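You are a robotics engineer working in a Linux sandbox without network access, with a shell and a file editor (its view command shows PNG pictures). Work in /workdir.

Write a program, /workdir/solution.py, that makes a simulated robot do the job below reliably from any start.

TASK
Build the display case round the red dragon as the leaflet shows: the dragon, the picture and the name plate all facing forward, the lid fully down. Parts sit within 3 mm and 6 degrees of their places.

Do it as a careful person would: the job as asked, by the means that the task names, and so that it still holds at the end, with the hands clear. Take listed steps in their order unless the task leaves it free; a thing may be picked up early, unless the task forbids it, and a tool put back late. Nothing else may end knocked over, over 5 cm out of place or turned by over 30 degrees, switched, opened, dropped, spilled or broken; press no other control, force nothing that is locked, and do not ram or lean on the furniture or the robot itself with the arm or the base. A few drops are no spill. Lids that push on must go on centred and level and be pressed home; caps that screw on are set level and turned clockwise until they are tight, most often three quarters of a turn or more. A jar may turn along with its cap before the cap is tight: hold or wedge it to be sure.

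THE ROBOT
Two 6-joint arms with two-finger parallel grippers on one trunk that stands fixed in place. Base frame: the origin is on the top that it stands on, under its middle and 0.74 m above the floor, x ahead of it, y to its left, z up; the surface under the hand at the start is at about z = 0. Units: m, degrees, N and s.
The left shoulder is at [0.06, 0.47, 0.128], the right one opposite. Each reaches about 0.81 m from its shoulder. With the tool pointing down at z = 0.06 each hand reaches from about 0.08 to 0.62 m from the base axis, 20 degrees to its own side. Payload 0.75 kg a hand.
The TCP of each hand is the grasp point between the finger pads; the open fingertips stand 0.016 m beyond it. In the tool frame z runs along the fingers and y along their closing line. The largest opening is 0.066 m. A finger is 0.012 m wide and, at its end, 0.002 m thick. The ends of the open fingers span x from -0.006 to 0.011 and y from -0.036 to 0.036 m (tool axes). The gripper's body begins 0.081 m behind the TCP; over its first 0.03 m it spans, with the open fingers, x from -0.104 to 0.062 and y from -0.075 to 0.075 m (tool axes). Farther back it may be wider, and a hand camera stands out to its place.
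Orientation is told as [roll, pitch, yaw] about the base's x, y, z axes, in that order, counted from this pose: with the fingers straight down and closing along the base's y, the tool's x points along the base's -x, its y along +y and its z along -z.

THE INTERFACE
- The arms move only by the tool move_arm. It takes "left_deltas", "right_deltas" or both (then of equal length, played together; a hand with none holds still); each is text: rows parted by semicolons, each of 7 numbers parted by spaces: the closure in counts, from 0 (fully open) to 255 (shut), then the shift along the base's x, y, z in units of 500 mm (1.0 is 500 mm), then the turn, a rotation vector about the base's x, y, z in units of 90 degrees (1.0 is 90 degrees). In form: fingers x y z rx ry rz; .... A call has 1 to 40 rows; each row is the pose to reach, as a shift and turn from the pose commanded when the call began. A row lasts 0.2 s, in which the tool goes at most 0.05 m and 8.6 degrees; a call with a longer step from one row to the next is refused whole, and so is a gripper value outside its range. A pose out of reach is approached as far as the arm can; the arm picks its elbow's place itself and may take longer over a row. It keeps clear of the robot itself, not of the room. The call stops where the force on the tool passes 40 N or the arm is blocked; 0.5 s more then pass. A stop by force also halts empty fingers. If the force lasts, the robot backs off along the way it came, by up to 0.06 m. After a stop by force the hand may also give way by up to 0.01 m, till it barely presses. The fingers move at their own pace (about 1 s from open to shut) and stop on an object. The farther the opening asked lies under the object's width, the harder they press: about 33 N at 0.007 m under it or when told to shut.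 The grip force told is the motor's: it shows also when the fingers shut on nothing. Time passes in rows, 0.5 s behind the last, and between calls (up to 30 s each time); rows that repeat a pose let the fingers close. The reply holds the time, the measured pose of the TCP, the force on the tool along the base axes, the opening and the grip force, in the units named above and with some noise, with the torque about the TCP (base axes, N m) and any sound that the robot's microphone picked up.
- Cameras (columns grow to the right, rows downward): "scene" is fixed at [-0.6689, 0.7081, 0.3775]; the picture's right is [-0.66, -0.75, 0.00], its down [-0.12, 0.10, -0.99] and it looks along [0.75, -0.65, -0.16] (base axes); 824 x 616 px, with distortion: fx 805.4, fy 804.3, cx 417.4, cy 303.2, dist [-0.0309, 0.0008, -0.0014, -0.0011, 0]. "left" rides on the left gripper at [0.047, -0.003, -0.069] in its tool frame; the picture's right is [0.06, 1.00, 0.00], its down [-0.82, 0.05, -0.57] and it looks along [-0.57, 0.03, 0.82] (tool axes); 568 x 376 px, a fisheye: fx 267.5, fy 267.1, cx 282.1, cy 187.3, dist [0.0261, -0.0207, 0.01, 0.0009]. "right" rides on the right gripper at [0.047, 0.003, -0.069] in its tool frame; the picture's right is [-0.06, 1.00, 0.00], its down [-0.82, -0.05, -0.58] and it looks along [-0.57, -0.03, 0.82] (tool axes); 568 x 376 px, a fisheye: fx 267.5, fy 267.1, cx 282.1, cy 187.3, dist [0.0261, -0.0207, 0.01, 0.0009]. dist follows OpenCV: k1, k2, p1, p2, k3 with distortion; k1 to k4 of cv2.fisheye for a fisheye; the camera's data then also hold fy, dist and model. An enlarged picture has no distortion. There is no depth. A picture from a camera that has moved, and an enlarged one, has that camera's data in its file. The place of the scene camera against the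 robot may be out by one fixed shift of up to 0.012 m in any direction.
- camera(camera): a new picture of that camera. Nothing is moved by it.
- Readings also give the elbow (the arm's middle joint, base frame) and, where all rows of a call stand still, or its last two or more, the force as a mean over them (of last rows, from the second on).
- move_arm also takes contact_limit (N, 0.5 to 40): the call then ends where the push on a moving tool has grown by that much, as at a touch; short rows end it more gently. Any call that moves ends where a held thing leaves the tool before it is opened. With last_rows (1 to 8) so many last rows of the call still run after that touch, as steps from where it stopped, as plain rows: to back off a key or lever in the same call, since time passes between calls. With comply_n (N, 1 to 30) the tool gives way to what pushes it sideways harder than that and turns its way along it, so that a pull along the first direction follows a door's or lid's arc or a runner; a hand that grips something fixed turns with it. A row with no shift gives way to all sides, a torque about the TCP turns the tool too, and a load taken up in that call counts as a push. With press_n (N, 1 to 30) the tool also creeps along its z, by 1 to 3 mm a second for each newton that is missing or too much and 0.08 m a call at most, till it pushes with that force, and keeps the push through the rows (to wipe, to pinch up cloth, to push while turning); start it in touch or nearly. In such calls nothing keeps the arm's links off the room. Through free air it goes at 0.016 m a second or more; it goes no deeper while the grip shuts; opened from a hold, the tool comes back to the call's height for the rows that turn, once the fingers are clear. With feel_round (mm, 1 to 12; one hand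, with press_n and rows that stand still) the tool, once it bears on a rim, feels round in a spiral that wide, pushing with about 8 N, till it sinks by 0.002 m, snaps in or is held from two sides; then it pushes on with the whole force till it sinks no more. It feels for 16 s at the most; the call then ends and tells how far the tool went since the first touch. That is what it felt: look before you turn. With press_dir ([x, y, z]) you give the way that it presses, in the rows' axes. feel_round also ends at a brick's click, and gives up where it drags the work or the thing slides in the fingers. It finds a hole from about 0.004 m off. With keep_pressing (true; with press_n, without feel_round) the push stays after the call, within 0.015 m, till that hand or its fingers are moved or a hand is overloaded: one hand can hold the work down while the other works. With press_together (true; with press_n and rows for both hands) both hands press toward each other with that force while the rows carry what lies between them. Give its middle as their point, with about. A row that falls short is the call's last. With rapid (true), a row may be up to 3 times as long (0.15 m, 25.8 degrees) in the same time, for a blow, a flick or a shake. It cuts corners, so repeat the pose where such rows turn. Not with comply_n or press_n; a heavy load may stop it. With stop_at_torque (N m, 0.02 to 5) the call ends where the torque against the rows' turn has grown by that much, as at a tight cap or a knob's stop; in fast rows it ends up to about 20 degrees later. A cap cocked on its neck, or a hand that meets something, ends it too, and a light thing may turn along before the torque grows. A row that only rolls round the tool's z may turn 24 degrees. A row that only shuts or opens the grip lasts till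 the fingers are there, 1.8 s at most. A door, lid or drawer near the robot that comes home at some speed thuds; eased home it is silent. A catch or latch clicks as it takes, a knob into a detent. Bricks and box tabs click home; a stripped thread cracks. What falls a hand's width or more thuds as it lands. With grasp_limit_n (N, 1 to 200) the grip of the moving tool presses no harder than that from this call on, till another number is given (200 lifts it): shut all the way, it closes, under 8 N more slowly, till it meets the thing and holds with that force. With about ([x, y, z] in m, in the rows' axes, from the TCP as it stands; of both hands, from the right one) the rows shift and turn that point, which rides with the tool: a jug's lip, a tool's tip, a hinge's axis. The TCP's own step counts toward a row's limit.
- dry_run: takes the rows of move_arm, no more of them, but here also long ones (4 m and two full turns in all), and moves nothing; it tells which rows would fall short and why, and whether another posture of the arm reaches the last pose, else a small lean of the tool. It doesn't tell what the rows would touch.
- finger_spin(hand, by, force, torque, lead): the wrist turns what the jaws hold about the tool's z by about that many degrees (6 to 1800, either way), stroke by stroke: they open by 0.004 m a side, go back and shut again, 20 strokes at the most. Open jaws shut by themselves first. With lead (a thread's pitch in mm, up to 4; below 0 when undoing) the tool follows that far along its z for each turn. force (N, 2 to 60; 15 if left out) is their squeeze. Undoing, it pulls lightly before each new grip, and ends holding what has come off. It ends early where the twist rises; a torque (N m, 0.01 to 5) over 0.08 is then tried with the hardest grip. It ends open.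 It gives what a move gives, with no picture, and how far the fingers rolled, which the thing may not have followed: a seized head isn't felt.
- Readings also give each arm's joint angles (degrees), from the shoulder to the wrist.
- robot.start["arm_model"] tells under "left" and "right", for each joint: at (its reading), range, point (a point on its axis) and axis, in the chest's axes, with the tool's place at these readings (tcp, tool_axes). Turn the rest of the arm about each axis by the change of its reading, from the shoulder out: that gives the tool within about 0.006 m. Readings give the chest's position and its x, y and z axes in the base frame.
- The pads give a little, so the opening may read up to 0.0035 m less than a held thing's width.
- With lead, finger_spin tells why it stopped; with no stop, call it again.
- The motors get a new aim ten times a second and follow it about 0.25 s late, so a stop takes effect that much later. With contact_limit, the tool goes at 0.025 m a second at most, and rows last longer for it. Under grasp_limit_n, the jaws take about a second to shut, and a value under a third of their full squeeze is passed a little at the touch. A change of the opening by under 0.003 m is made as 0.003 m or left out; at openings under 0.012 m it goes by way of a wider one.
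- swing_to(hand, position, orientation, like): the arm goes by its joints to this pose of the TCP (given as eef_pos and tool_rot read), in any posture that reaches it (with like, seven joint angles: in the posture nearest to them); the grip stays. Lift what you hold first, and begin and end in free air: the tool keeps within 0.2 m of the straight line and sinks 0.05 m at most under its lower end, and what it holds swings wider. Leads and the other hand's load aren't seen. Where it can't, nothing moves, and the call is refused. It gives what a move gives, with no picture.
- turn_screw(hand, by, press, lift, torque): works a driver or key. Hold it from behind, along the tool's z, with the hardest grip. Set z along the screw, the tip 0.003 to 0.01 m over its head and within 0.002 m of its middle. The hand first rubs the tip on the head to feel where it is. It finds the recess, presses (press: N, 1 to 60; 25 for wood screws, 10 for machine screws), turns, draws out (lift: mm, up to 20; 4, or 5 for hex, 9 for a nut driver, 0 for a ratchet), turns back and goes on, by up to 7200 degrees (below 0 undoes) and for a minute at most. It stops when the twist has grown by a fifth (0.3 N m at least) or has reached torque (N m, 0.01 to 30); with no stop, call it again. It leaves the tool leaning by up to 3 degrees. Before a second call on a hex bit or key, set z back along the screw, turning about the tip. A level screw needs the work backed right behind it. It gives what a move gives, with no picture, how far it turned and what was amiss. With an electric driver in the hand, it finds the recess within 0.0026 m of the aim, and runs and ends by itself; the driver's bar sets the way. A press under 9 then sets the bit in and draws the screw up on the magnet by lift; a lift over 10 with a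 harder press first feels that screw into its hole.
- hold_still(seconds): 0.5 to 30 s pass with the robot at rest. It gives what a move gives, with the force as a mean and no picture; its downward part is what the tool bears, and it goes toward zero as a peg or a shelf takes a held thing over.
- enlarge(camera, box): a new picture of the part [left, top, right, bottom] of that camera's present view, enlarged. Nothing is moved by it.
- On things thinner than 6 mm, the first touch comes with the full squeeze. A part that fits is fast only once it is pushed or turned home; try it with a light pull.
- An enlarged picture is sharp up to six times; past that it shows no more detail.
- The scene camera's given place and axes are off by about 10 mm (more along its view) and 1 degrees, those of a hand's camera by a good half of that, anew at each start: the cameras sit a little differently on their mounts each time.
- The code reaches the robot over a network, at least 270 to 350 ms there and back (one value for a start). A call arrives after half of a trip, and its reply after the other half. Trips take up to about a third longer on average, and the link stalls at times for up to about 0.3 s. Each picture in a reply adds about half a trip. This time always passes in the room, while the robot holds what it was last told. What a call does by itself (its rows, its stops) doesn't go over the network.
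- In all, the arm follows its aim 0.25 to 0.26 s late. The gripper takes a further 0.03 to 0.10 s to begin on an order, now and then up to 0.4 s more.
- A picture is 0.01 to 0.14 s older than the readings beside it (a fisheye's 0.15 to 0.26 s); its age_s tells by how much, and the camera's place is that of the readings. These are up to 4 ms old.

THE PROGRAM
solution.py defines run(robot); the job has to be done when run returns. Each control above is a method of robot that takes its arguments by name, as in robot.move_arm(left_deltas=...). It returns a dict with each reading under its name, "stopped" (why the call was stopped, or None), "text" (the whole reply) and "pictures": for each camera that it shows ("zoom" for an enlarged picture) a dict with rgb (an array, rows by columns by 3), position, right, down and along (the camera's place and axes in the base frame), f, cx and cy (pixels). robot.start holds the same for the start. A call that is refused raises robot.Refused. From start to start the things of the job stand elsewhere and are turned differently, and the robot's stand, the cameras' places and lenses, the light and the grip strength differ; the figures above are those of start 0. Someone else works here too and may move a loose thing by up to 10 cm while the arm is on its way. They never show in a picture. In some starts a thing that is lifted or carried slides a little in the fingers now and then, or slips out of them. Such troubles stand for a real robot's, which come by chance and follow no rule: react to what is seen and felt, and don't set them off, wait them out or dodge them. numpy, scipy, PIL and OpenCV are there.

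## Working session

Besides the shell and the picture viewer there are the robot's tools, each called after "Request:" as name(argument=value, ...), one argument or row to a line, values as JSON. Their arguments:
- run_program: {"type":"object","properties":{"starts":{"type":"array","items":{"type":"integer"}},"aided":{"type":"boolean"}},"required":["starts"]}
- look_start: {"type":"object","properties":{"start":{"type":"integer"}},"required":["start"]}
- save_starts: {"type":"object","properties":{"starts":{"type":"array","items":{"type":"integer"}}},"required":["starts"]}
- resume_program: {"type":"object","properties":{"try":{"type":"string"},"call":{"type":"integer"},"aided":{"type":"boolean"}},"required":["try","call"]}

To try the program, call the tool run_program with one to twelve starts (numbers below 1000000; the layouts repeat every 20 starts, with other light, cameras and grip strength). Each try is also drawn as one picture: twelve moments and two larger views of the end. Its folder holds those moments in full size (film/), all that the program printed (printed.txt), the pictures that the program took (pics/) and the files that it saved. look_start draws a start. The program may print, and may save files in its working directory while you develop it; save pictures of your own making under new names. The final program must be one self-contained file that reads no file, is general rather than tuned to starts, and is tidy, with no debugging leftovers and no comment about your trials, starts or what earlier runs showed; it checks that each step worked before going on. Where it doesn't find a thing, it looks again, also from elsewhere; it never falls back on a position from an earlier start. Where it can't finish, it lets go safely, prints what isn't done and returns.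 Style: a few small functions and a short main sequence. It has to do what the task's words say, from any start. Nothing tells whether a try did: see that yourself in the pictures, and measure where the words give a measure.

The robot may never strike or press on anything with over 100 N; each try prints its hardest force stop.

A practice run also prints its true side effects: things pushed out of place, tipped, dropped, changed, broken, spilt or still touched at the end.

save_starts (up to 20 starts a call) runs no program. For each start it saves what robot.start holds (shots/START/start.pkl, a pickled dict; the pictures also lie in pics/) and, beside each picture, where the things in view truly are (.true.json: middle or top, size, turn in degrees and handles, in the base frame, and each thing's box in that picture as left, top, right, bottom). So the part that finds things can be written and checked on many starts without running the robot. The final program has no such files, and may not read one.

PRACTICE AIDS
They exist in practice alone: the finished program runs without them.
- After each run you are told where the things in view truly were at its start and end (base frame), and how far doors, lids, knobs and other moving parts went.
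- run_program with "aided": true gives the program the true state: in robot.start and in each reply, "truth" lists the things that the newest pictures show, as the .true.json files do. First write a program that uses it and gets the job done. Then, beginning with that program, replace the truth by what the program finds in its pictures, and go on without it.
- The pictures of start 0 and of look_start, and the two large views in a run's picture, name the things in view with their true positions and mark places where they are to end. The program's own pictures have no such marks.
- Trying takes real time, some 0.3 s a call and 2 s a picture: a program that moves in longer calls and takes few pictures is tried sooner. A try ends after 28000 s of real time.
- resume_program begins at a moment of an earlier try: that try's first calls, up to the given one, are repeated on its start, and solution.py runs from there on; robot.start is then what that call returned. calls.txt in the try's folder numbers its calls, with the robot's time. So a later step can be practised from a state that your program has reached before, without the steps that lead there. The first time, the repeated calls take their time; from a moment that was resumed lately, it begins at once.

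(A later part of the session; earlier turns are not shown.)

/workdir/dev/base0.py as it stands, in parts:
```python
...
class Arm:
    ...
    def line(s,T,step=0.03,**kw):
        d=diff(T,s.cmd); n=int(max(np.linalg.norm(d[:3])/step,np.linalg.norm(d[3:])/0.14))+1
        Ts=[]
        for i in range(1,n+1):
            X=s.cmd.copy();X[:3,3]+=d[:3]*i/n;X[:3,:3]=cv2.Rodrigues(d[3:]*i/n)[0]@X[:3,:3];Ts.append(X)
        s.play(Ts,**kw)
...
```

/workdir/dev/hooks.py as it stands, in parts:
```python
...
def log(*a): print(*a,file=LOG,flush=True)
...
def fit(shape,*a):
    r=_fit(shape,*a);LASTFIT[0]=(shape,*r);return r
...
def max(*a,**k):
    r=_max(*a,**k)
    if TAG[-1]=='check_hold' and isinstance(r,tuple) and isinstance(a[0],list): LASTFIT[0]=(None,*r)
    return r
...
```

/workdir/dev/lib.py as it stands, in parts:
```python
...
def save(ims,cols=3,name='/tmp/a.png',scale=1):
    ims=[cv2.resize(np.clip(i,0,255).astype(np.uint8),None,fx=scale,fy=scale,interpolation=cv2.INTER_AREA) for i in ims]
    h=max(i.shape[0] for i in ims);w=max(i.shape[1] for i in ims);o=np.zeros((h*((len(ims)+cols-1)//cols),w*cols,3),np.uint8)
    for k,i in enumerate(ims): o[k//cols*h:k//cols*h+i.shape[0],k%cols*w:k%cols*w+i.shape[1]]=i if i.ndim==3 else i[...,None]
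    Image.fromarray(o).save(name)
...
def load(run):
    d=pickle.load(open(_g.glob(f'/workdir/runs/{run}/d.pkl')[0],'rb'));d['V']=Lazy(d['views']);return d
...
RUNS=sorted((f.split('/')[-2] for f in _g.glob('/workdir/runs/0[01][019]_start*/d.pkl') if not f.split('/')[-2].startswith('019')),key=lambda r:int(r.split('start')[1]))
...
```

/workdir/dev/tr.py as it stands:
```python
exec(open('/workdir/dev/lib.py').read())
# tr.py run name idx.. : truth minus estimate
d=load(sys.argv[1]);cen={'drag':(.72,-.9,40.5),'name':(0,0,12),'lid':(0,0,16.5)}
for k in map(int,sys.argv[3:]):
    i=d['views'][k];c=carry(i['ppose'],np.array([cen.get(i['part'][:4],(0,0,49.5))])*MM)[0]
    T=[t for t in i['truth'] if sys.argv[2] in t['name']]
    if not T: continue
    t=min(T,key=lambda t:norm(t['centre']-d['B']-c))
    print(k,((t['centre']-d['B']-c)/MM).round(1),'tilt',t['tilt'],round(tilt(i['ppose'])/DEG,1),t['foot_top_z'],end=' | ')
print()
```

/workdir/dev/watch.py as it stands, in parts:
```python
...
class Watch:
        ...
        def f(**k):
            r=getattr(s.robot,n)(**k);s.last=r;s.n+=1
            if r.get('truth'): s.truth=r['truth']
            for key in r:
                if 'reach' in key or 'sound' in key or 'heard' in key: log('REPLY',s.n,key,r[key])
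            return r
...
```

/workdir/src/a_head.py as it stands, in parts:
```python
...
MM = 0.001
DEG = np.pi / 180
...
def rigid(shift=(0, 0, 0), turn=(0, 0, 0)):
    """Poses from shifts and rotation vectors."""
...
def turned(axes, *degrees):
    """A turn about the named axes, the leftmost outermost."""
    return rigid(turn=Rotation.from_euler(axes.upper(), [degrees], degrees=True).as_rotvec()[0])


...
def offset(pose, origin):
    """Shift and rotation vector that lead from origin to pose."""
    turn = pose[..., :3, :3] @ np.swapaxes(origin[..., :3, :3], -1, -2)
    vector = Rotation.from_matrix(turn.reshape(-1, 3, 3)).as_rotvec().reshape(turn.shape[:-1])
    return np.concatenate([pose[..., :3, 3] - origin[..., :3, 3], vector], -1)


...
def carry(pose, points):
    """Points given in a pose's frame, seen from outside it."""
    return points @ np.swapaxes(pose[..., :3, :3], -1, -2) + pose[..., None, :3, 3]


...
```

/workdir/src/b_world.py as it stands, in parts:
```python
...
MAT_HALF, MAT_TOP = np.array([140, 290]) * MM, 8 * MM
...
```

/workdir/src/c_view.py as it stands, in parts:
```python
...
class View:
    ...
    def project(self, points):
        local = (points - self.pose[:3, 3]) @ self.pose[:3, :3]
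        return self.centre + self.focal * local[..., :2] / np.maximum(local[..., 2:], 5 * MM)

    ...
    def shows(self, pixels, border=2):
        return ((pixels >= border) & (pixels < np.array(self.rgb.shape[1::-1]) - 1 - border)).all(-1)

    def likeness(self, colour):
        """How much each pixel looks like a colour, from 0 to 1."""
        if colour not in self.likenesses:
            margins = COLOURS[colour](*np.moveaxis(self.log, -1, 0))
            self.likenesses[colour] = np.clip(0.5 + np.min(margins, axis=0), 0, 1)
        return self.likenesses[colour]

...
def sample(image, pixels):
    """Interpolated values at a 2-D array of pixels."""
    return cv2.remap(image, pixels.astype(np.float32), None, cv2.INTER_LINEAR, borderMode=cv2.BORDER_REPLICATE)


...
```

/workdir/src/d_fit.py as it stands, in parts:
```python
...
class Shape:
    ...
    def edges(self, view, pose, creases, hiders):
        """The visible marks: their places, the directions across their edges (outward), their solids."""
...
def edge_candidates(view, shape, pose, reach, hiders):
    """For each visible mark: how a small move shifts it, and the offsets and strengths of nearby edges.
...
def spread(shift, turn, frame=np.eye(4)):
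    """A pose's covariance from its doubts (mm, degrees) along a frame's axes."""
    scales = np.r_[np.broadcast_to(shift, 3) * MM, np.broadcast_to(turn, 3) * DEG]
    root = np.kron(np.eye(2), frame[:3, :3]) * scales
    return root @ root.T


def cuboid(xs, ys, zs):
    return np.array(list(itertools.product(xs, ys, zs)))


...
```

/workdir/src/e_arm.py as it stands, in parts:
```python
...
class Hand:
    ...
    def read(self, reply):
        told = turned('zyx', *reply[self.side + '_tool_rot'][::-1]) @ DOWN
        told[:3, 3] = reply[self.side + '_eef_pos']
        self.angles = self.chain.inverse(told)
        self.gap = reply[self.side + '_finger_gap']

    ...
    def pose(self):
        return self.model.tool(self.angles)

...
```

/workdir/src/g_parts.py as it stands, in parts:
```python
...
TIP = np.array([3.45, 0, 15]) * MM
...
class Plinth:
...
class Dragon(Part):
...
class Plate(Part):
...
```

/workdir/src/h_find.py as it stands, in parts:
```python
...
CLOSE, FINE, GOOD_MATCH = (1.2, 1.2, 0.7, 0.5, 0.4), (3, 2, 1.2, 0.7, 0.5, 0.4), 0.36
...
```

View /tmp/a.png

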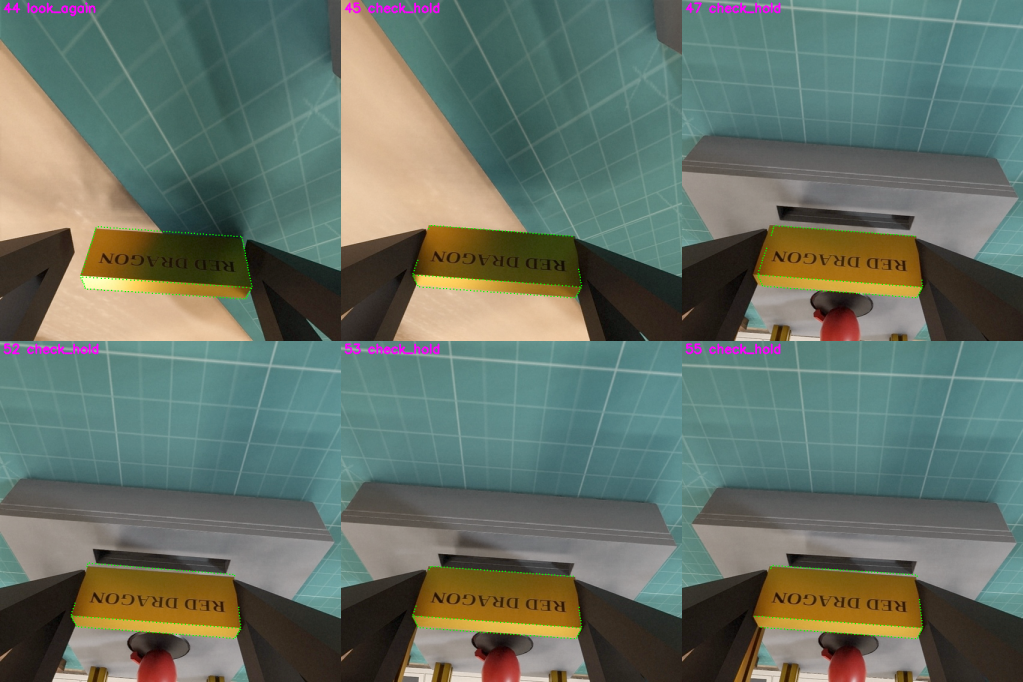

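```bash
cd /workdir && cat dev/pecks.py dev/lib.py; ls runs | tail -30
```

```text
import sys,glob,re
# stat.py runprefix : pecks per insertion and troubles
for d in sorted(glob.glob(f'/workdir/runs/{sys.argv[1]}*'),key=lambda d:int(d.split('start')[1])):
    o=[];n=0
    for l in open(d+'/log.txt'):
        w=l.split()
        if w[0]=='choose_move': n=0;o.append(' '+w[3][:2]+('R' if ' right [' in l else 'L'))
        if w[0]=='lower': n+=1
        if w[0]=='enter': o.append(str(n))
        if 'RAISED' in l and w[0] in('pick','put','locate','choose_move'): o.append('!'+w[0]+w[-1])
        if w[0]=='REPLY': o.append('*')
    print(d.split('start')[1],''.join(o))
import glob as _g, pickle, sys, time
for _f in sorted(_g.glob('/workdir/src/*.py')): exec(compile(open(_f).read(),_f,'exec'))
from PIL import Image
np.set_printoptions(precision=2,suppress=True,linewidth=200)
def save(ims,cols=3,name='/tmp/a.png',scale=1):
    ims=[cv2.resize(np.clip(i,0,255).astype(np.uint8),None,fx=scale,fy=scale,interpolation=cv2.INTER_AREA) for i in ims]
    h=max(i.shape[0] for i in ims);w=max(i.shape[1] for i in ims);o=np.zeros((h*((len(ims)+cols-1)//cols),w*cols,3),np.uint8)
    for k,i in enumerate(ims): o[k//cols*h:k//cols*h+i.shape[0],k%cols*w:k%cols*w+i.shape[1]]=i if i.ndim==3 else i[...,None]
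    Image.fromarray(o).save(name)
class Lazy:
    def __init__(s,l): s.l=l
    def __len__(s): return len(s.l)
    def __getitem__(s,k):
        i=dict(s.l[k])
        if i['rgb'].ndim<3: i['rgb']=cv2.imdecode(i['rgb'],1)
        v=View(i,i['pose'],[(finger_pair(FINGER_BULK,i['gap']),i['tool'])] if 'tool' in i else []);v.i=i;v.located=i['located'];return v
def load(run):
    d=pickle.load(open(_g.glob(f'/workdir/runs/{run}/d.pkl')[0],'rb'));d['V']=Lazy(d['views']);return d
U6=np.repeat([MM,DEG],3)
def draw(v,shape,pose,im=None,col=(0,255,0),hiders=(),creases=True,gamma=.7):
    im=(255*(v.rgb/255.)**gamma).astype(np.uint8) if im is None else im
    p,_,_=shape.edges(v,pose,creases,list(hiders)+v.hiders)
    for x,y in v.project(p).round().astype(int): im[y,x]=col
    return im
RUNS=sorted((f.split('/')[-2] for f in _g.glob('/workdir/runs/0[01][019]_start*/d.pkl') if not f.split('/')[-2].startswith('019')),key=lambda r:int(r.split('start')[1]))
def cases(n):
    C=pickle.load(open(f'/tmp/{n}.pkl','rb'))
    for c in C:
        c['V']=[View(i,i['pose']) for i in c['views']];t=c['t']=c['views'][-1]['truth']
        c['moved']=any(i['truth']['centre']!=t['centre'] for i in c['views'])
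        c['P']=rigid(t['centre']-c['B'])@turned('z',t['yaw']+90);c['s']=int(c['run'].split('start')[1])
    return C
013_start9
014_start4
015_start4
016_start13
017_start0
017_start1
017_start11
017_start12
017_start2
017_start4
017_start5
017_start9
018_start12
019_start1
019_start12
019_start4
019_start5
020_start1
020_start12
020_start4
020_start5
021_start12
022_start10
022_start14
022_start16
022_start3
022_start5
022_start6
022_start7
022_start8
```

```bash
cd /workdir && cat > dev/pk2.py <<'E'
exec(open('/workdir/dev/lib.py').read())
import re
# pk2.py kind runprefix.. : per peck offset at contact (in part frame) and outcome
kind=sys.argv[1]
for pre in sys.argv[2:]:
  for d in sorted(_g.glob(f'/workdir/runs/{pre}*'),key=lambda d:int(d.split('start')[1])):
    L=open(d+'/log.txt').read().split('\n');o=[]
    for i,l in enumerate(L):
        w=l.split()
        if not w: continue
        if w[0]=='choose_move':
            name=w[3];n=0;P=[np.array(x.split(),float) for x in re.findall(r'\[([^\]]*)\]',l)];yaw=P[1][5]
            cls={'dragon':Dragon,'name':Plate,'lid':Lid}.get(name,Pane);on=cls.__name__==kind and float(w[-1])>0
            if on: o.append('\n '+d.split('/')[-1]+' '+name[:2]+('R' if ' right [' in l else 'L')+f' yaw{yaw:.0f}')
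        if w[0]=='enter': on=False
        if w[0]=='lower' and on and 'RAISED' not in l:
            S=np.array([[float(x) for x in re.split('[,@]',s)] for s in w[3:]]);sh=cls.search[n];n+=1
            z=cls.seat/MM;k=np.argmin(abs(S[:,3]-z-.5));xy=turned('z',-yaw)[:2,:2]@S[k,:2]+sh
            o.append(f"({xy[0]:.1f},{xy[1]:.1f},{S[k,2]:.1f})"+('IN' if L[i+1].split()[0]=='enter' and 'RAISED' not in L[i+1] else f'x{S[-1,3]:.0f}'))
    print(*o,end='')
print()
E
python3 dev/pk2.py Pane 022
```

```text
 022_start3 baL yaw-0 (0.5,-1.1,-0.1)x98 (-0.1,-0.4,-0.0)x98 (0.7,0.7,0.0)IN 
 022_start3 leL yaw90 (-0.3,0.5,-0.2)IN 
 022_start3 frL yaw-0 (-1.1,-0.7,-0.3)x98 (0.4,-0.8,-0.2)x98 (1.6,0.0,-0.1)x98 (-0.7,0.1,0.3)IN 
 022_start3 riR yaw-90 (0.2,-1.4,-0.0)IN
 022_start5 baL yaw-0 (0.2,-0.5,-0.0)x102 (0.3,-0.1,-0.0)IN 
 022_start5 leL yaw-90 (0.2,-0.9,-0.3)IN 
 022_start5 frL yaw180 (0.7,0.8,-0.3)IN 
 022_start5 riL yaw90 (-0.9,-0.0,-0.1)IN
 022_start6 baL yaw0 (-0.5,1.1,0.1)IN 
 022_start6 leL yaw90 (-0.3,-0.0,0.1)IN 
 022_start6 frL yaw180 (-1.1,-0.0,0.3)IN 
 022_start6 riL yaw90 (0.2,-0.9,-0.3)x99 (-0.9,0.1,0.1)x98 (1.7,0.2,0.2)x98 (-0.7,-0.3,-0.1)x98 (-0.1,1.5,0.2)IN
 022_start7 baR yaw0 (0.1,-0.4,-0.0)IN 
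 022_start7 leR yaw-90 (0.0,0.0,0.1)IN 
 022_start7 frR yaw-180 (0.3,0.3,0.3)IN 
 022_start7 riR yaw-90 (-0.9,0.0,0.1)IN
 022_start8 baL yaw-0 (-0.5,-0.3,-0.2)IN 
 022_start8 leL yaw-90 (0.3,-0.4,-0.3)x98 (1.3,-0.6,-0.2)x100 (1.4,-0.0,0.4)x99 (-1.4,0.0,0.1)x99 (-0.7,1.0,0.0)IN 
 022_start8 frL yaw-0 (-0.0,2.0,-0.6)IN 
 022_start8 riR yaw-90 (-1.8,-1.6,0.5)x99 (2.5,1.1,-0.6)x101 (-2.1,-0.8,0.1)x97 (-1.0,-0.5,0.3)x96 (-0.2,2.6,0.0)IN 
 022_start8 riR yaw79 
 022_start8 riR yaw78 
 022_start8 riR yaw78 
 022_start8 riR yaw78 
 022_start8 riR yaw78 
 022_start8 riR yaw78 
 022_start8 riR yaw78
 022_start10 baL yaw0 (-0.1,-0.5,-0.1)IN 
 022_start10 leL yaw-90 (-0.0,1.4,0.2)x98 (-0.3,0.8,-0.1)x98 (1.4,-0.3,-0.1)IN 
 022_start10 frL yaw0 (0.7,0.5,-0.2)IN 
 022_start10 riL yaw90 (-0.9,-1.2,0.0)x114 (-1.4,0.1,0.3)IN
 022_start14 baL yaw-0 (-0.3,-1.2,-0.2)IN 
 022_start14 leL yaw-90 (0.4,0.5,0.0)x104 (0.1,0.5,0.2)IN 
 022_start14 frL yaw180 (-0.2,0.3,-0.0)IN 
 022_start14 riR yaw-90 (0.6,-0.1,-0.0)IN
 022_start16 baL yaw0 (0.0,-1.6,-0.3)x99 (-0.3,-0.5,0.0)IN 
 022_start16 leL yaw90 (-1.2,1.2,-0.2)x99 (0.2,0.6,0.2)x98 (0.3,-0.2,0.3)IN 
 022_start16 frL yaw180 (0.1,-0.4,-0.0)IN 
 022_start16 riL yaw90 (0.0,-0.3,-0.0)IN
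```

```bash
cd /workdir && rm -f /tmp/a.png; cat > /tmp/s.py <<'E'
exec(open('/workdir/dev/lib.py').read())
V=load('022_start8')['V'];ims=[]
for k in (91,99,101,119,121,125):
    v=V[k];im=(255*(v.rgb/255.)**.75).astype(np.uint8)
    c=v.project(carry(v.i['ppose'],cuboid([0],(-47.5,47.5),(0,99))*MM))
    for x,y in c.round().astype(int): cv2.line(im,(x+20,y),(x+40,y),(255,0,255),1)
    cv2.putText(im,str(k),(5,20),0,.7,(255,0,255),2);ims.append(im[:,120:450])
save(ims,3,scale=1)
E
python3 /tmp/s.py
```

```text
(no output)
```

View /tmp/a.png

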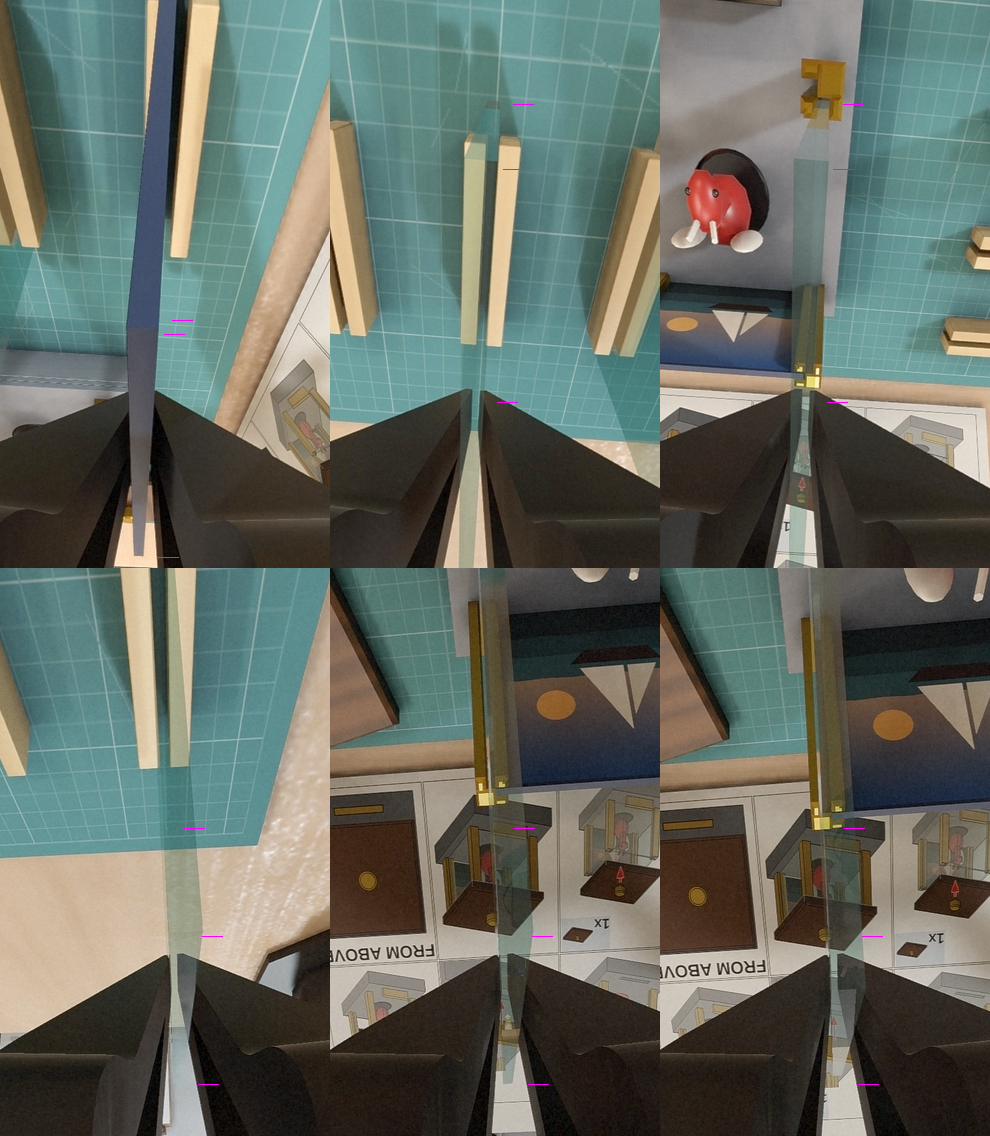

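```bash
cd /workdir && rm -f /tmp/a.png; cat > /tmp/s.py <<'E'
exec(open('/workdir/dev/lib.py').read())
d=load(RUNS[3]);print(RUNS[3],[(k,v['side'][0],v.get('tag')) for k,v in enumerate(d['views'])])
ims=[]
for r,ks in (('022_start6',(93,94)),('022_start8',(114,115))):
  V=load(r)['V']
  for k in ks:
    v=V[k];im=(255*(v.rgb/255.)**.75).astype(np.uint8);P=V[ks[1]].i['ppose']
    hid=[(Dragon.shape,Dragon.places[0]),(Plate.shape,Plate.places[0])]
    pts,_,own=Plinth.shape.edges(v,P,True,hid+v.hiders);sl,pl,st=edge_candidates(v,Plinth.shape,P,.4*MM,hid)
    h=(np.minimum(3*st,1)*np.exp(-.5*(pl/(.25*MM))**2)).max(1)
    for (x,y),hh in zip(v.project(pts).round().astype(int),h): im[y:y+2,x:x+2]=(0,255,0) if hh>.4 else (255,0,255)
    print(k,[(o,(own==o).sum(),h[own==o].mean().round(2)) for o in np.unique(own)])
    ims.append(im[:440])
save(ims,2,scale=1)
E
python3 /tmp/s.py
```

```text
010_start3 [(0, 'l', 'mat'), (1, 'l', 'mat'), (2, 'r', 'mat'), (3, 'r', 'mat'), (4, 'l', 'rack'), (5, 'l', 'rack'), (6, 'l', 'rack'), (7, 'l', 'rack'), (8, 'l', 'rack'), (9, 'l', 'rack'), (10, 'r', 'survey'), (11, 'r', 'survey'), (12, 'r', 'survey'), (13, 'r', 'survey'), (14, 'r', 'survey'), (15, 'r', 'survey'), (16, 'r', 'case lid'), (17, 'r', 'case lid'), (18, 'r', 'name plate'), (19, 'r', 'name plate'), (20, 'r', 'name plate'), (21, 'r', 'name plate'), (22, 'r', 'name plate'), (23, 'r', 'name plate'), (24, 'r', 'dragon figurine'), (25, 'r', 'dragon figurine'), (26, 'r', 'dragon figurine'), (27, 'r', 'dragon figurine'), (28, 'r', 'dragon figurine'), (29, 'r', 'dragon figurine')]
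93 [(np.int64(0), np.int64(168), np.float64(0.44)), (np.int64(1), np.int64(38), np.float64(0.71)), (np.int64(2), np.int64(44), np.float64(0.15)), (np.int64(3), np.int64(53), np.float64(0.32)), (np.int64(4), np.int64(107), np.float64(0.52)), (np.int64(5), np.int64(93), np.float64(0.38)), (np.int64(6), np.int64(93), np.float64(0.32))]
94 [(np.int64(0), np.int64(102), np.float64(0.4)), (np.int64(1), np.int64(39), np.float64(0.47)), (np.int64(2), np.int64(3), np.float64(0.48)), (np.int64(3), np.int64(132), np.float64(0.11)), (np.int64(4), np.int64(132), np.float64(0.13)), (np.int64(5), np.int64(95), np.float64(0.19)), (np.int64(6), np.int64(85), np.float64(0.5))]
114 [(np.int64(0), np.int64(192), np.float64(0.61)), (np.int64(1), np.int64(41), np.float64(0.37)), (np.int64(2), np.int64(47), np.float64(0.7)), (np.int64(3), np.int64(125), np.float64(0.58)), (np.int64(4), np.int64(93), np.float64(0.16)), (np.int64(5), np.int64(46), np.float64(0.05)), (np.int64(6), np.int64(93), np.float64(0.07))]
115 [(np.int64(0), np.int64(143), np.float64(0.44)), (np.int64(1), np.int64(40), np.float64(0.69)), (np.int64(2), np.int64(22), np.float64(0.93)), (np.int64(3), np.int64(116), np.float64(0.33)), (np.int64(4), np.int64(132), np.float64(0.41)), (np.int64(5), np.int64(132), np.float64(0.61)), (np.int64(6), np.int64(89), np.float64(0.32))]
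```

View /tmp/a.png

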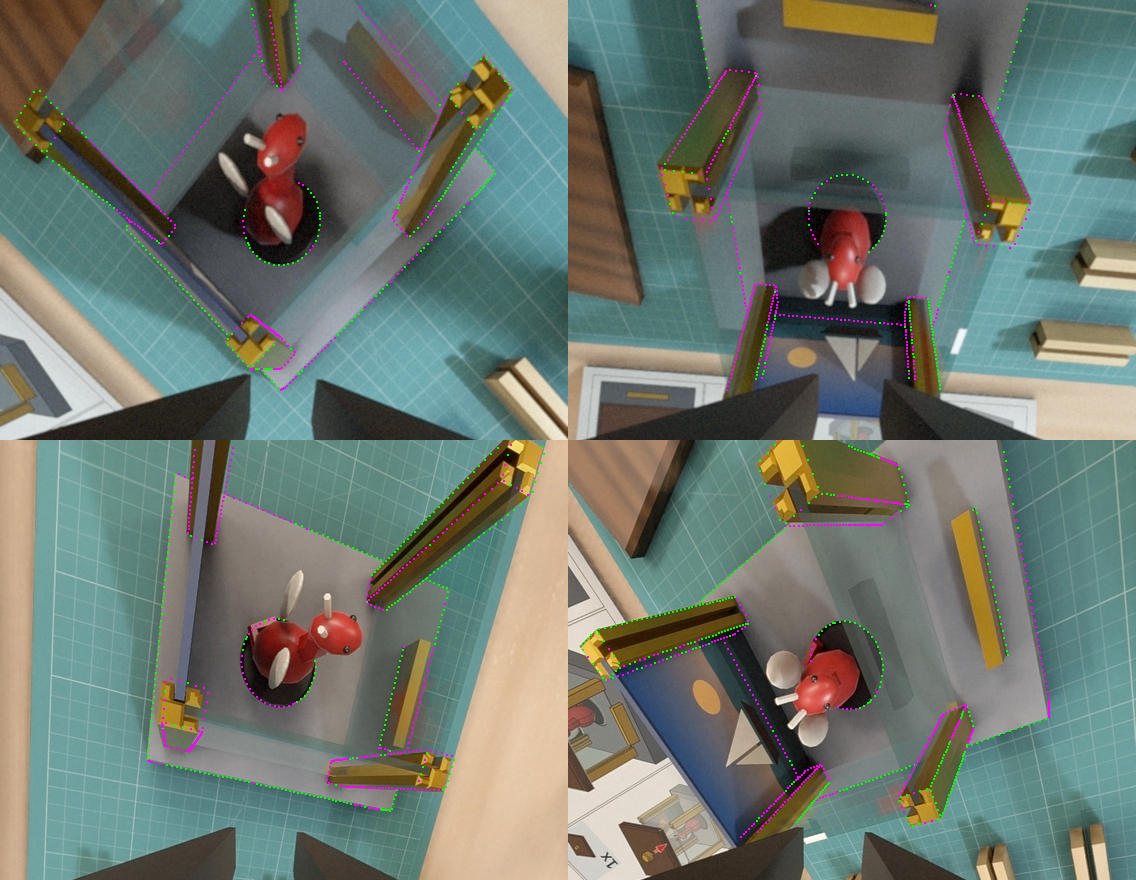

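```bash
cd /workdir && rm -f /tmp/a.png; cat > /tmp/s.py <<'E'
exec(open('/workdir/dev/lib.py').read())
V=load(RUNS[3])['V'];ims=[]
for k in range(4,10):
    v=V[k];im=(255*(v.rgb/255.)**.75).astype(np.uint8);print(k,v.located,v.pose[:3,3],v.rgb.shape);ims.append(im)
save(ims,3,scale=.7)
E
python3 /tmp/s.py
```

```text
4 True [-0.01  0.18  0.27] (568, 568, 3)
5 None [-0.01  0.18  0.27] (568, 568, 3)
6 True [-0.1   0.21  0.24] (568, 568, 3)
7 None [-0.1   0.21  0.24] (568, 568, 3)
8 True [-0.02  0.03  0.28] (568, 568, 3)
9 None [-0.02  0.03  0.28] (568, 568, 3)
```

View /tmp/a.png

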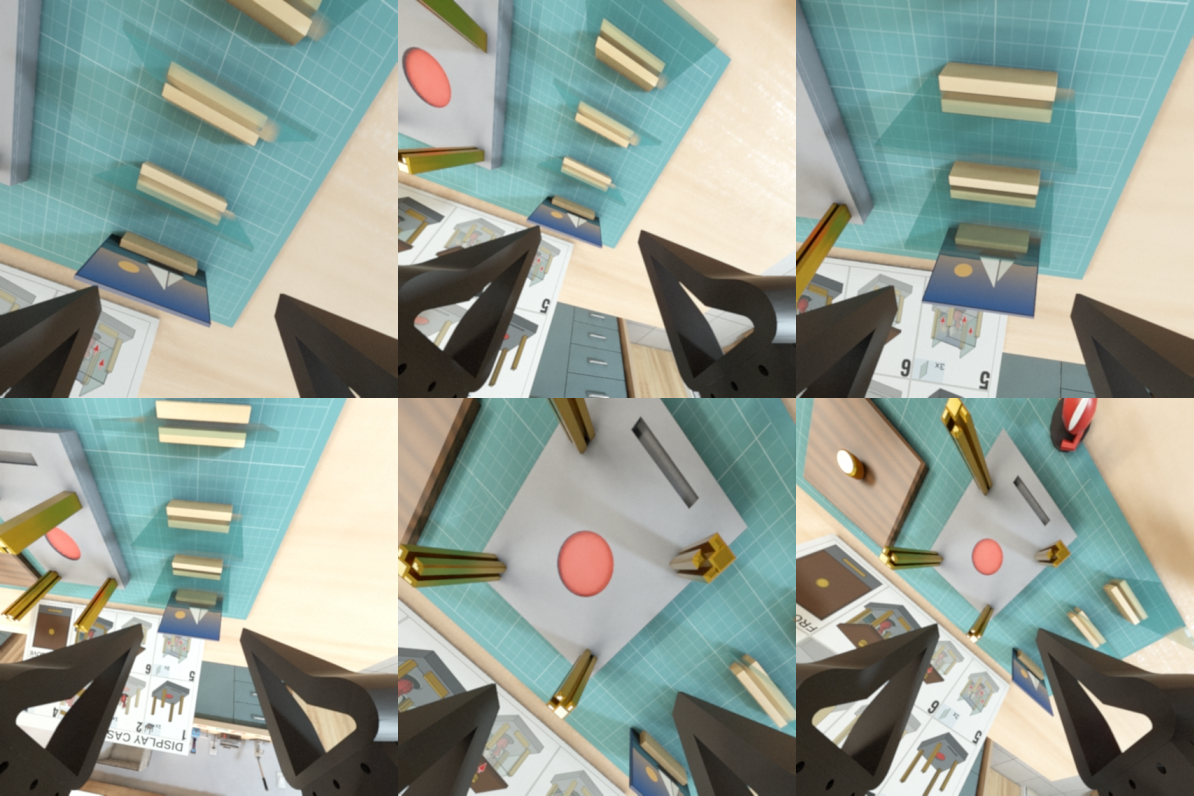

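```bash
cd /workdir && cat > /tmp/s.py <<'E'
exec(open('/workdir/dev/lib.py').read())
def face(view,pose,ys,zs):
    z,y=np.meshgrid(zs*MM,ys*MM,indexing='ij')
    px=view.project(carry(pose,np.stack([0*y,y,z],-1)));return sample(view.log,px),view.shows(px).mean()
for r in RUNS:
    d=load(r);V=d['V'];ks=[k for k,v in enumerate(d['views']) if v.get('tag')=='rack' and v['located']][:2];o=''
    for k in ks[1:]:
      v=V[k]
      for x in (90,30,-30,-90,0):
        P=rigid((x*MM,185*MM,MAT_TOP))@turned('y',-1)
        ys=np.arange(-65,65.01,.25);f,vis=face(v,P,ys,np.arange(30,95,.5))
        g=f[...,:2].sum(-1)/2
        st=np.median(g[:,8:]-g[:,:-8],0);yy=ys[4:-4];st=ndimage.gaussian_filter1d(st,2)
        sc=np.minimum(-st[:-380],st[380:]);s2=-st[:-380]+st[380:];c=yy[:-380]+47.5;i=s2.argmax()
        o+=f' | {c[i]:5.1f} {sc[i]:.2f} v{vis:.1f}'
    T=[((t['centre']-d['B'])/MM)[1] for t in d['views'][ks[0]]['truth'] if 'pane' in t['name']]
    print(r[9:],o,np.round(T,1))
E
python3 /tmp/s.py
```

```text
Traceback (most recent call last):
  File "/tmp/s.py", line 16, in <module>
    T=[((t['centre']-d['B'])/MM)[1] for t in d['views'][ks[0]]['truth'] if 'pane' in t['name']]
                                                                                     ~^^^^^^^^
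TypeError: string indices must be integers, not 'str'
```

```bash
cd /workdir && sed -i '/^    T=/d; s/,np.round(T,1))/)/' /tmp/s.py && python3 /tmp/s.py; python3 - <<'E'
exec(open('/workdir/dev/lib.py').read())
for r in ('022_start8','022_start6','022_start3'):
    d=load(r);T=d['views'][0]['truth'];print([(((t['centre']-d['B'])/MM).round(2),t['yaw'],t['tilt']) for t in T if 'pane' in t['name']])
E
```

```text
0  |  -0.2 0.44 v1.0 |   0.0 0.12 v1.0 |  -2.8 0.04 v1.0 |  -9.0 -0.01 v0.0 |  -3.2 -0.01 v1.0
1  |  -0.2 0.31 v1.0 |   0.0 0.12 v1.0 |   0.8 0.06 v1.0 | -12.5 -0.02 v0.0 |  -3.8 0.01 v1.0
2  |  -0.2 0.40 v1.0 |   0.0 0.10 v1.0 |   0.8 0.05 v1.0 |  -4.5 0.01 v0.0 |  -3.5 -0.02 v1.0
3  |  -0.2 0.43 v1.0 |  -0.2 0.16 v1.0 |   0.8 0.01 v1.0 |   2.8 -0.00 v0.0 |  -4.5 -0.00 v1.0
4  |  -0.2 0.27 v1.0 |   0.0 0.11 v1.0 |   0.8 0.06 v1.0 | -14.2 -0.00 v0.0 |  16.5 0.01 v1.0
5  |  -0.2 0.50 v1.0 |  -0.5 0.19 v1.0 |   0.8 0.02 v1.0 | -11.2 -0.01 v0.0 |  -3.2 0.00 v1.0
6  |  -0.2 0.36 v1.0 |   0.0 0.11 v1.0 |   0.8 0.04 v1.0 | -15.8 0.00 v0.0 |  -3.2 -0.00 v1.0
7  |   0.0 0.17 v1.0 |   0.0 0.09 v1.0 |   0.5 0.03 v1.0 | -14.5 -0.01 v0.1 |  -2.2 -0.00 v1.0
8  |  -0.2 0.44 v1.0 |  -0.2 0.13 v1.0 |   0.8 0.02 v1.0 | -14.5 -0.02 v0.0 |  -4.5 0.00 v1.0
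9  |   0.0 0.40 v1.0 |   0.0 0.11 v1.0 |   0.5 0.03 v1.0 | -15.0 -0.00 v0.4 |  -1.5 -0.01 v1.0
10  |  -0.2 0.25 v1.0 |  -0.2 0.15 v1.0 |   0.8 0.06 v1.0 | -16.5 -0.00 v0.0 |  -3.2 0.00 v1.0
11  |  -0.2 0.23 v1.0 |   0.0 0.08 v1.0 |   0.5 0.04 v1.0 | -13.5 -0.01 v0.0 |  -2.0 -0.01 v1.0
12  |  -0.2 0.37 v1.0 |  -0.2 0.14 v1.0 |   0.8 0.05 v1.0 |  12.0 0.00 v0.0 |  -3.5 -0.00 v1.0
13  |  -0.2 0.34 v1.0 |  -0.2 0.12 v1.0 |   0.5 0.02 v1.0 |  -4.2 0.01 v0.0 |  -2.2 -0.01 v1.0
14  |  -0.2 0.37 v1.0 |   0.0 0.07 v1.0 |   0.8 0.02 v1.0 | -11.0 0.00 v0.0 |  -2.8 -0.01 v1.0
15  |  -0.2 0.26 v1.0 |   0.0 0.09 v1.0 |   0.8 0.05 v1.0 | -13.5 -0.00 v0.0 |  -3.8 0.00 v1.0
16  |  -0.2 0.21 v1.0 |   0.0 0.10 v1.0 |   0.8 0.06 v1.0 | -12.0 0.01 v0.0 |  -3.5 0.00 v1.0
17  |  -0.2 0.14 v1.0 |  -0.2 0.06 v1.0 |   0.0 0.01 v1.0 |  10.2 0.01 v0.1 |   4.2 -0.00 v1.0
18  |  -0.2 0.41 v1.0 |  -0.2 0.13 v1.0 |   0.5 0.01 v1.0 |   2.5 0.01 v0.1 |  -2.5 -0.01 v1.0
19  |  -0.2 0.50 v1.0 |  -0.5 0.20 v1.0 |   0.8 0.02 v1.0 |   0.8 -0.01 v0.0 |  -4.0 -0.00 v1.0
[(array([ 89., 185.,  58.]), -90.0, 1), (array([ 29., 185.,  58.]), -90.0, 1), (array([-31., 185.,  58.]), -90.0, 1), (array([-91., 185.,  58.]), -90.0, 1)]
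[(array([ 89., 185.,  58.]), -90.0, 1), (array([ 29., 185.,  58.]), -90.0, 1), (array([-31., 185.,  58.]), -90.0, 1), (array([-91., 185.,  58.]), -90.0, 1)]
[(array([ 89., 185.,  58.]), -90.0, 1), (array([ 29., 185.,  58.]), -90.0, 1), (array([-31., 185.,  58.]), -90.0, 1), (array([-91., 185.,  58.]), -90.0, 1)]
```

```bash
cd /workdir && rm -f /tmp/a.png; python3 dev/tr.py 022_start8 plate 45 46 47 48 52 53 54 55 56 64 65 79 80; cat > /tmp/s.py <<'E'
exec(open('/workdir/dev/lib.py').read())
V=load('022_start8')['V'];ims=[]
for k in (47,52):
  for x0 in (95,350):
    v=V[k];im=(255*(v.rgb/255.)**.75).astype(np.uint8);S=5;y0=365
    im=cv2.resize(im[y0:y0+130,x0:x0+70],None,fx=S,fy=S,interpolation=cv2.INTER_CUBIC)
    for x,y in ((v.project(Plate.shape.edges(v,v.i['ppose'],True,v.hiders)[0])-(x0,y0)+.5)*S).round().astype(int):
        if 0<=x<im.shape[1]: cv2.circle(im,(x,y),1,(0,255,0),-1)
    ims.append(im)
save(ims,4,scale=.8)
E
python3 /tmp/s.py
```

```text
45 [ 0.5 -0.   0.3] tilt 4 1.6 [0.023, 0.047] | 46 [-1.6 -0.8  0.8] tilt 3 1.8 [0.058, 0.083] | 47 [-1.5 -0.4  1.5] tilt 2 0.2 [0.048, 0.073] | 48 [-1.6 -0.3  1.3] tilt 2 0.0 [0.047, 0.071] | 52 [0.6 0.3 0. ] tilt 2 2.4 [0.048, 0.072] | 53 [-0.7  0.1 -0.6] tilt 1 3.4 [0.047, 0.072] | 54 [0.5 0.3 0.1] tilt 3 1.9 [0.047, 0.071] | 55 [ 0.1  0.4 -0.4] tilt 0 0.8 [0.051, 0.075] | 56 [-1.7 -0.6  1.3] tilt 1 1.3 [0.047, 0.072] | 64 [ 0.9  0.4 -0.3] tilt 3 3.6 [0.045, 0.069] | 65 [-0.7  0.1 -0.4] tilt 1 3.6 [0.048, 0.072] | 79 [-1.2 -0.9  1.1] tilt 2 0.3 [0.059, 0.084] | 80 [ 0.1  0.2 -0.7] tilt 2 0.8 [0.045, 0.07] | 
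```

View /tmp/a.png

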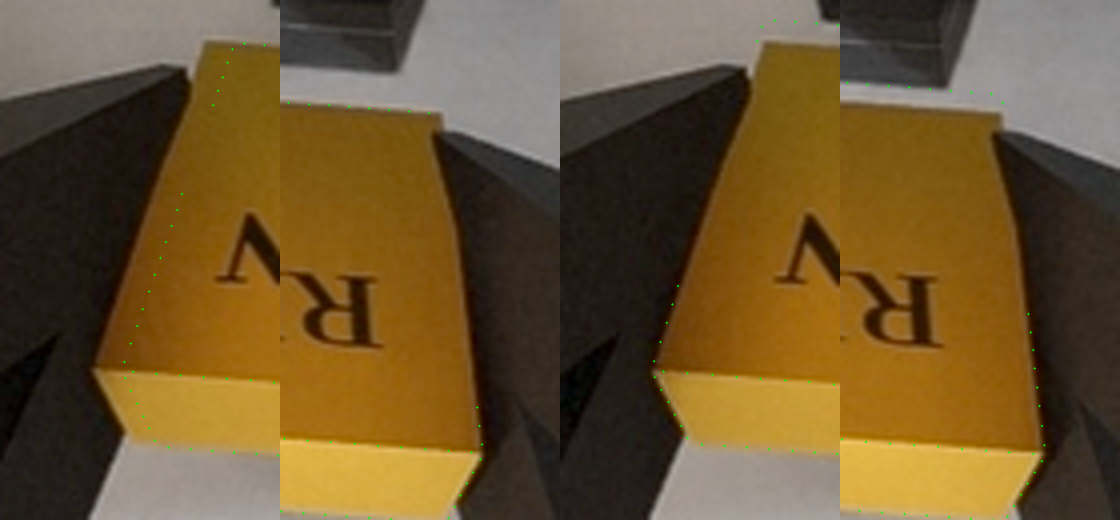

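```bash
cd /workdir && rm -f /tmp/a.png; cat > /tmp/s.py <<'E'
exec(open('/workdir/dev/lib.py').read())
V=load('022_start8')['V'];ims=[]
for k in (46,47,48,52,53,56,79):
    v=V[k];T=v.i['tool'];held=T@v.i['hold'];kn=[spread((3,.3,3),(1,5,1),T),[]]
    f=lambda p,m:f"{(carry(inv(p)@T,TIP[None])[0]/MM).round(1)} {(offset(inv(T)@p,inv(V[45].i['tool'])@V[45].i['ppose'])[3:]/DEG).round(1)} {m:.2f}"
    print(k,f(held,0),*['|'+f(*fit(Plate.shape,held,[v],r,*kn)) for r in (CLOSE,FINE,(3,2))])
    ims.append(np.repeat(v.likeness('brass')[330:520,60:460,None],3,2)*255)
save(ims[:4],2)
E
python3 /tmp/s.py
```

```text
46 [-1.1 -0.2  6.3] [-0.  0.  0.] 0.00 |[-1.  -0.2  6.3] [-0.3  0.1 -0.2] 0.85 |[-1.  -0.2  6.3] [-0.3  0.1 -0.2] 0.85 |[-1.1 -0.2  6.2] [-0.1 -2.6  0.2] 0.75
47 [-2.  -0.8  7.3] [-1.   1.1 -0.5] 0.00 |[-2.  -0.8  7.3] [-1.2  1.2 -0.6] 0.88 |[-1.1 -0.3  6.4] [-1.   0.2 -0.5] 0.85 |[-1.1 -0.4  6.3] [-1.1 -2.6 -0.3] 0.75
48 [-2.1 -0.9  7.3] [-1.2  1.3 -0.6] 0.00 |[-1.9 -0.8  7.3] [-1.3  1.4 -0.7] 0.88 |[-1.9 -0.8  7.3] [-1.3  1.4 -0.7] 0.89 |[-0.8 -0.5  6.3] [-1.4 -1.5 -0.4] 0.75
52 [-1.9 -0.8  7.2] [-1.2  1.3 -0.7] 0.00 |[-2.1 -0.8  7.3] [-1.2  1.3 -0.7] 0.88 |[-2.1 -0.8  7.3] [-1.2  1.3 -0.7] 0.88 |[-1.  -0.4  6.2] [-1.3 -2.9 -0.5] 0.77
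53 [ 0.5 -0.2  6.1] [-0.6  3.7 -0.3] 0.00 |[-0.7 -0.2  6.2] [-1.2  0.5 -0.9] 0.89 |[-0.7 -0.2  6.2] [-1.2  0.5 -0.9] 0.89 |[-0.8 -0.2  6.2] [-0.5 -1.8 -0.1] 0.73
56 [-0.2 -0.3  6.2] [-2.5  2.2 -1.8] 0.00 |[-2.  -0.8  7.2] [-1.4  1.2 -0.9] 0.85 |[-2.  -0.8  7.2] [-1.4  1.2 -0.9] 0.85 |[-0.7 -0.2  5.9] [-2.3 -3.3 -1.2] 0.76
79 [ 0.  -0.5 13.8] [ 0.9 -2.  -0.8] 0.00 |[ 0.2 -0.5 16.5] [ 0.8 -2.2 -0.6] 0.90 |[ 0.2 -0.5 16.5] [ 0.8 -2.2 -0.6] 0.90 |[ 1.5 -0.1 15.1] [ 0.9 -5.2 -0.4] 0.86
```

View /tmp/a.png

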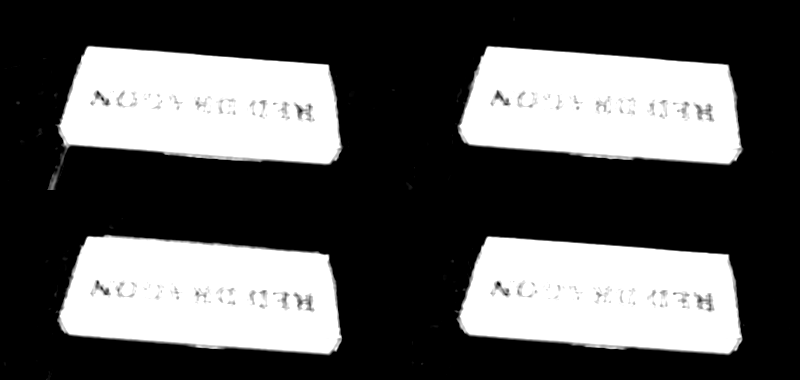

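```bash
cd /workdir && cat > /tmp/s.py <<'E'
exec(open('/workdir/dev/lib.py').read())
V=load('022_start8')['V'];ims=[]
for k,r in ((47,CLOSE),(47,FINE),(53,FINE)):
    v=V[k];T=v.i['tool'];held=T@v.i['hold'];kn=[spread((3,.3,3),(1,5,1),T),[]]
    P,m=fit(Plate.shape,held,[v],r,*kn)
    pts,_,_=Plate.shape.edges(v,P,True,v.hiders);sl,pl,st=edge_candidates(v,Plate.shape,P,1.2*MM,[])
    L=(carry(inv(P),pts)/MM).round(1);print(k,m,len(L))
    for nm,sel in (('endA front',(L[:,1]==-28)&(L[:,0]==-3.5)),('endA top',(L[:,1]==-28)&(L[:,2]==24)),('endB front',(L[:,1]==28)&(L[:,0]==-3.5)),('endB top',(L[:,1]==28)&(L[:,2]==24)),('bot',(L[:,2]==0)),('crease',(L[:,2]==24)&(L[:,0]==-3.5)),('back',(L[:,2]==24)&(L[:,0]==3.5))):
        print('  ',nm,sel.sum(),(pl[sel,0]/MM)[::max(1,sel.sum()//6)],st[sel,0].mean().round(2))
E
python3 /tmp/s.py
```

```text
47 0.8757854066976233 172
   endA front 16 [1.2  1.28 1.31 1.33 1.36 1.38 1.73 1.46] 0.93
   endA top 6 [1.6  1.25 1.13 1.11 1.13 1.15] 0.9
   endB front 3 [-0.06 -0.    0.01] 0.98
   endB top 6 [-0.    0.01 -0.01 -0.01  0.02  0.91] 0.95
   bot 47 [-0.01 -0.   -0.01  0.   -0.   -0.02  0.  ] 0.94
   crease 47 [-0.01  0.01  0.01  0.01  0.01  0.02  0.01] 0.92
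   back 47 [-0.08 -0.04 -0.03  0.01  0.02 -0.01 -0.01] 0.84
47 0.8461856154712046 167
   endA front 7 [0.22 0.28 0.32 0.34 0.36 0.59 0.58] 0.94
   endA top 6 [1.03 0.23 0.18 0.21 0.23 0.27] 0.95
   endB front 7 [-0.04  0.01  0.03  0.05  0.08  0.11  0.14] 0.97
   endB top 6 [0.02 0.03 0.   0.   0.03 0.93] 0.95
   bot 47 [-0.03 -0.01  1.89 -0.02 -0.01 -0.03 -0.02] 0.94
   crease 47 [0.04 0.06 0.05 0.04 0.03 0.03 0.01] 0.92
   back 47 [-0.28 -0.23 -0.2  -0.14 -0.12 -0.15 -0.13] 0.83
53 0.8902232418007916 167
   endA front 5 [0.01 0.1  0.13 0.43 0.41] 0.94
   endA top 6 [0.08 0.03 0.04 0.06 0.09 0.11] 0.98
   endB front 9 [-0.03  0.01  0.02  0.03  0.05  0.07  0.08  0.09  0.12] 0.97
   endB top 6 [0.05 0.04 0.02 0.   0.02 0.78] 0.95
   bot 47 [-0.28  0.05 -0.06 -0.04 -0.04 -0.02  0.  ] 0.92
   crease 47 [0.06 0.08 0.06 0.04 0.03 0.02 0.01] 0.94
   back 47 [-0.23 -0.18 -0.18 -0.1  -0.07 -0.11 -0.06] 0.85
```

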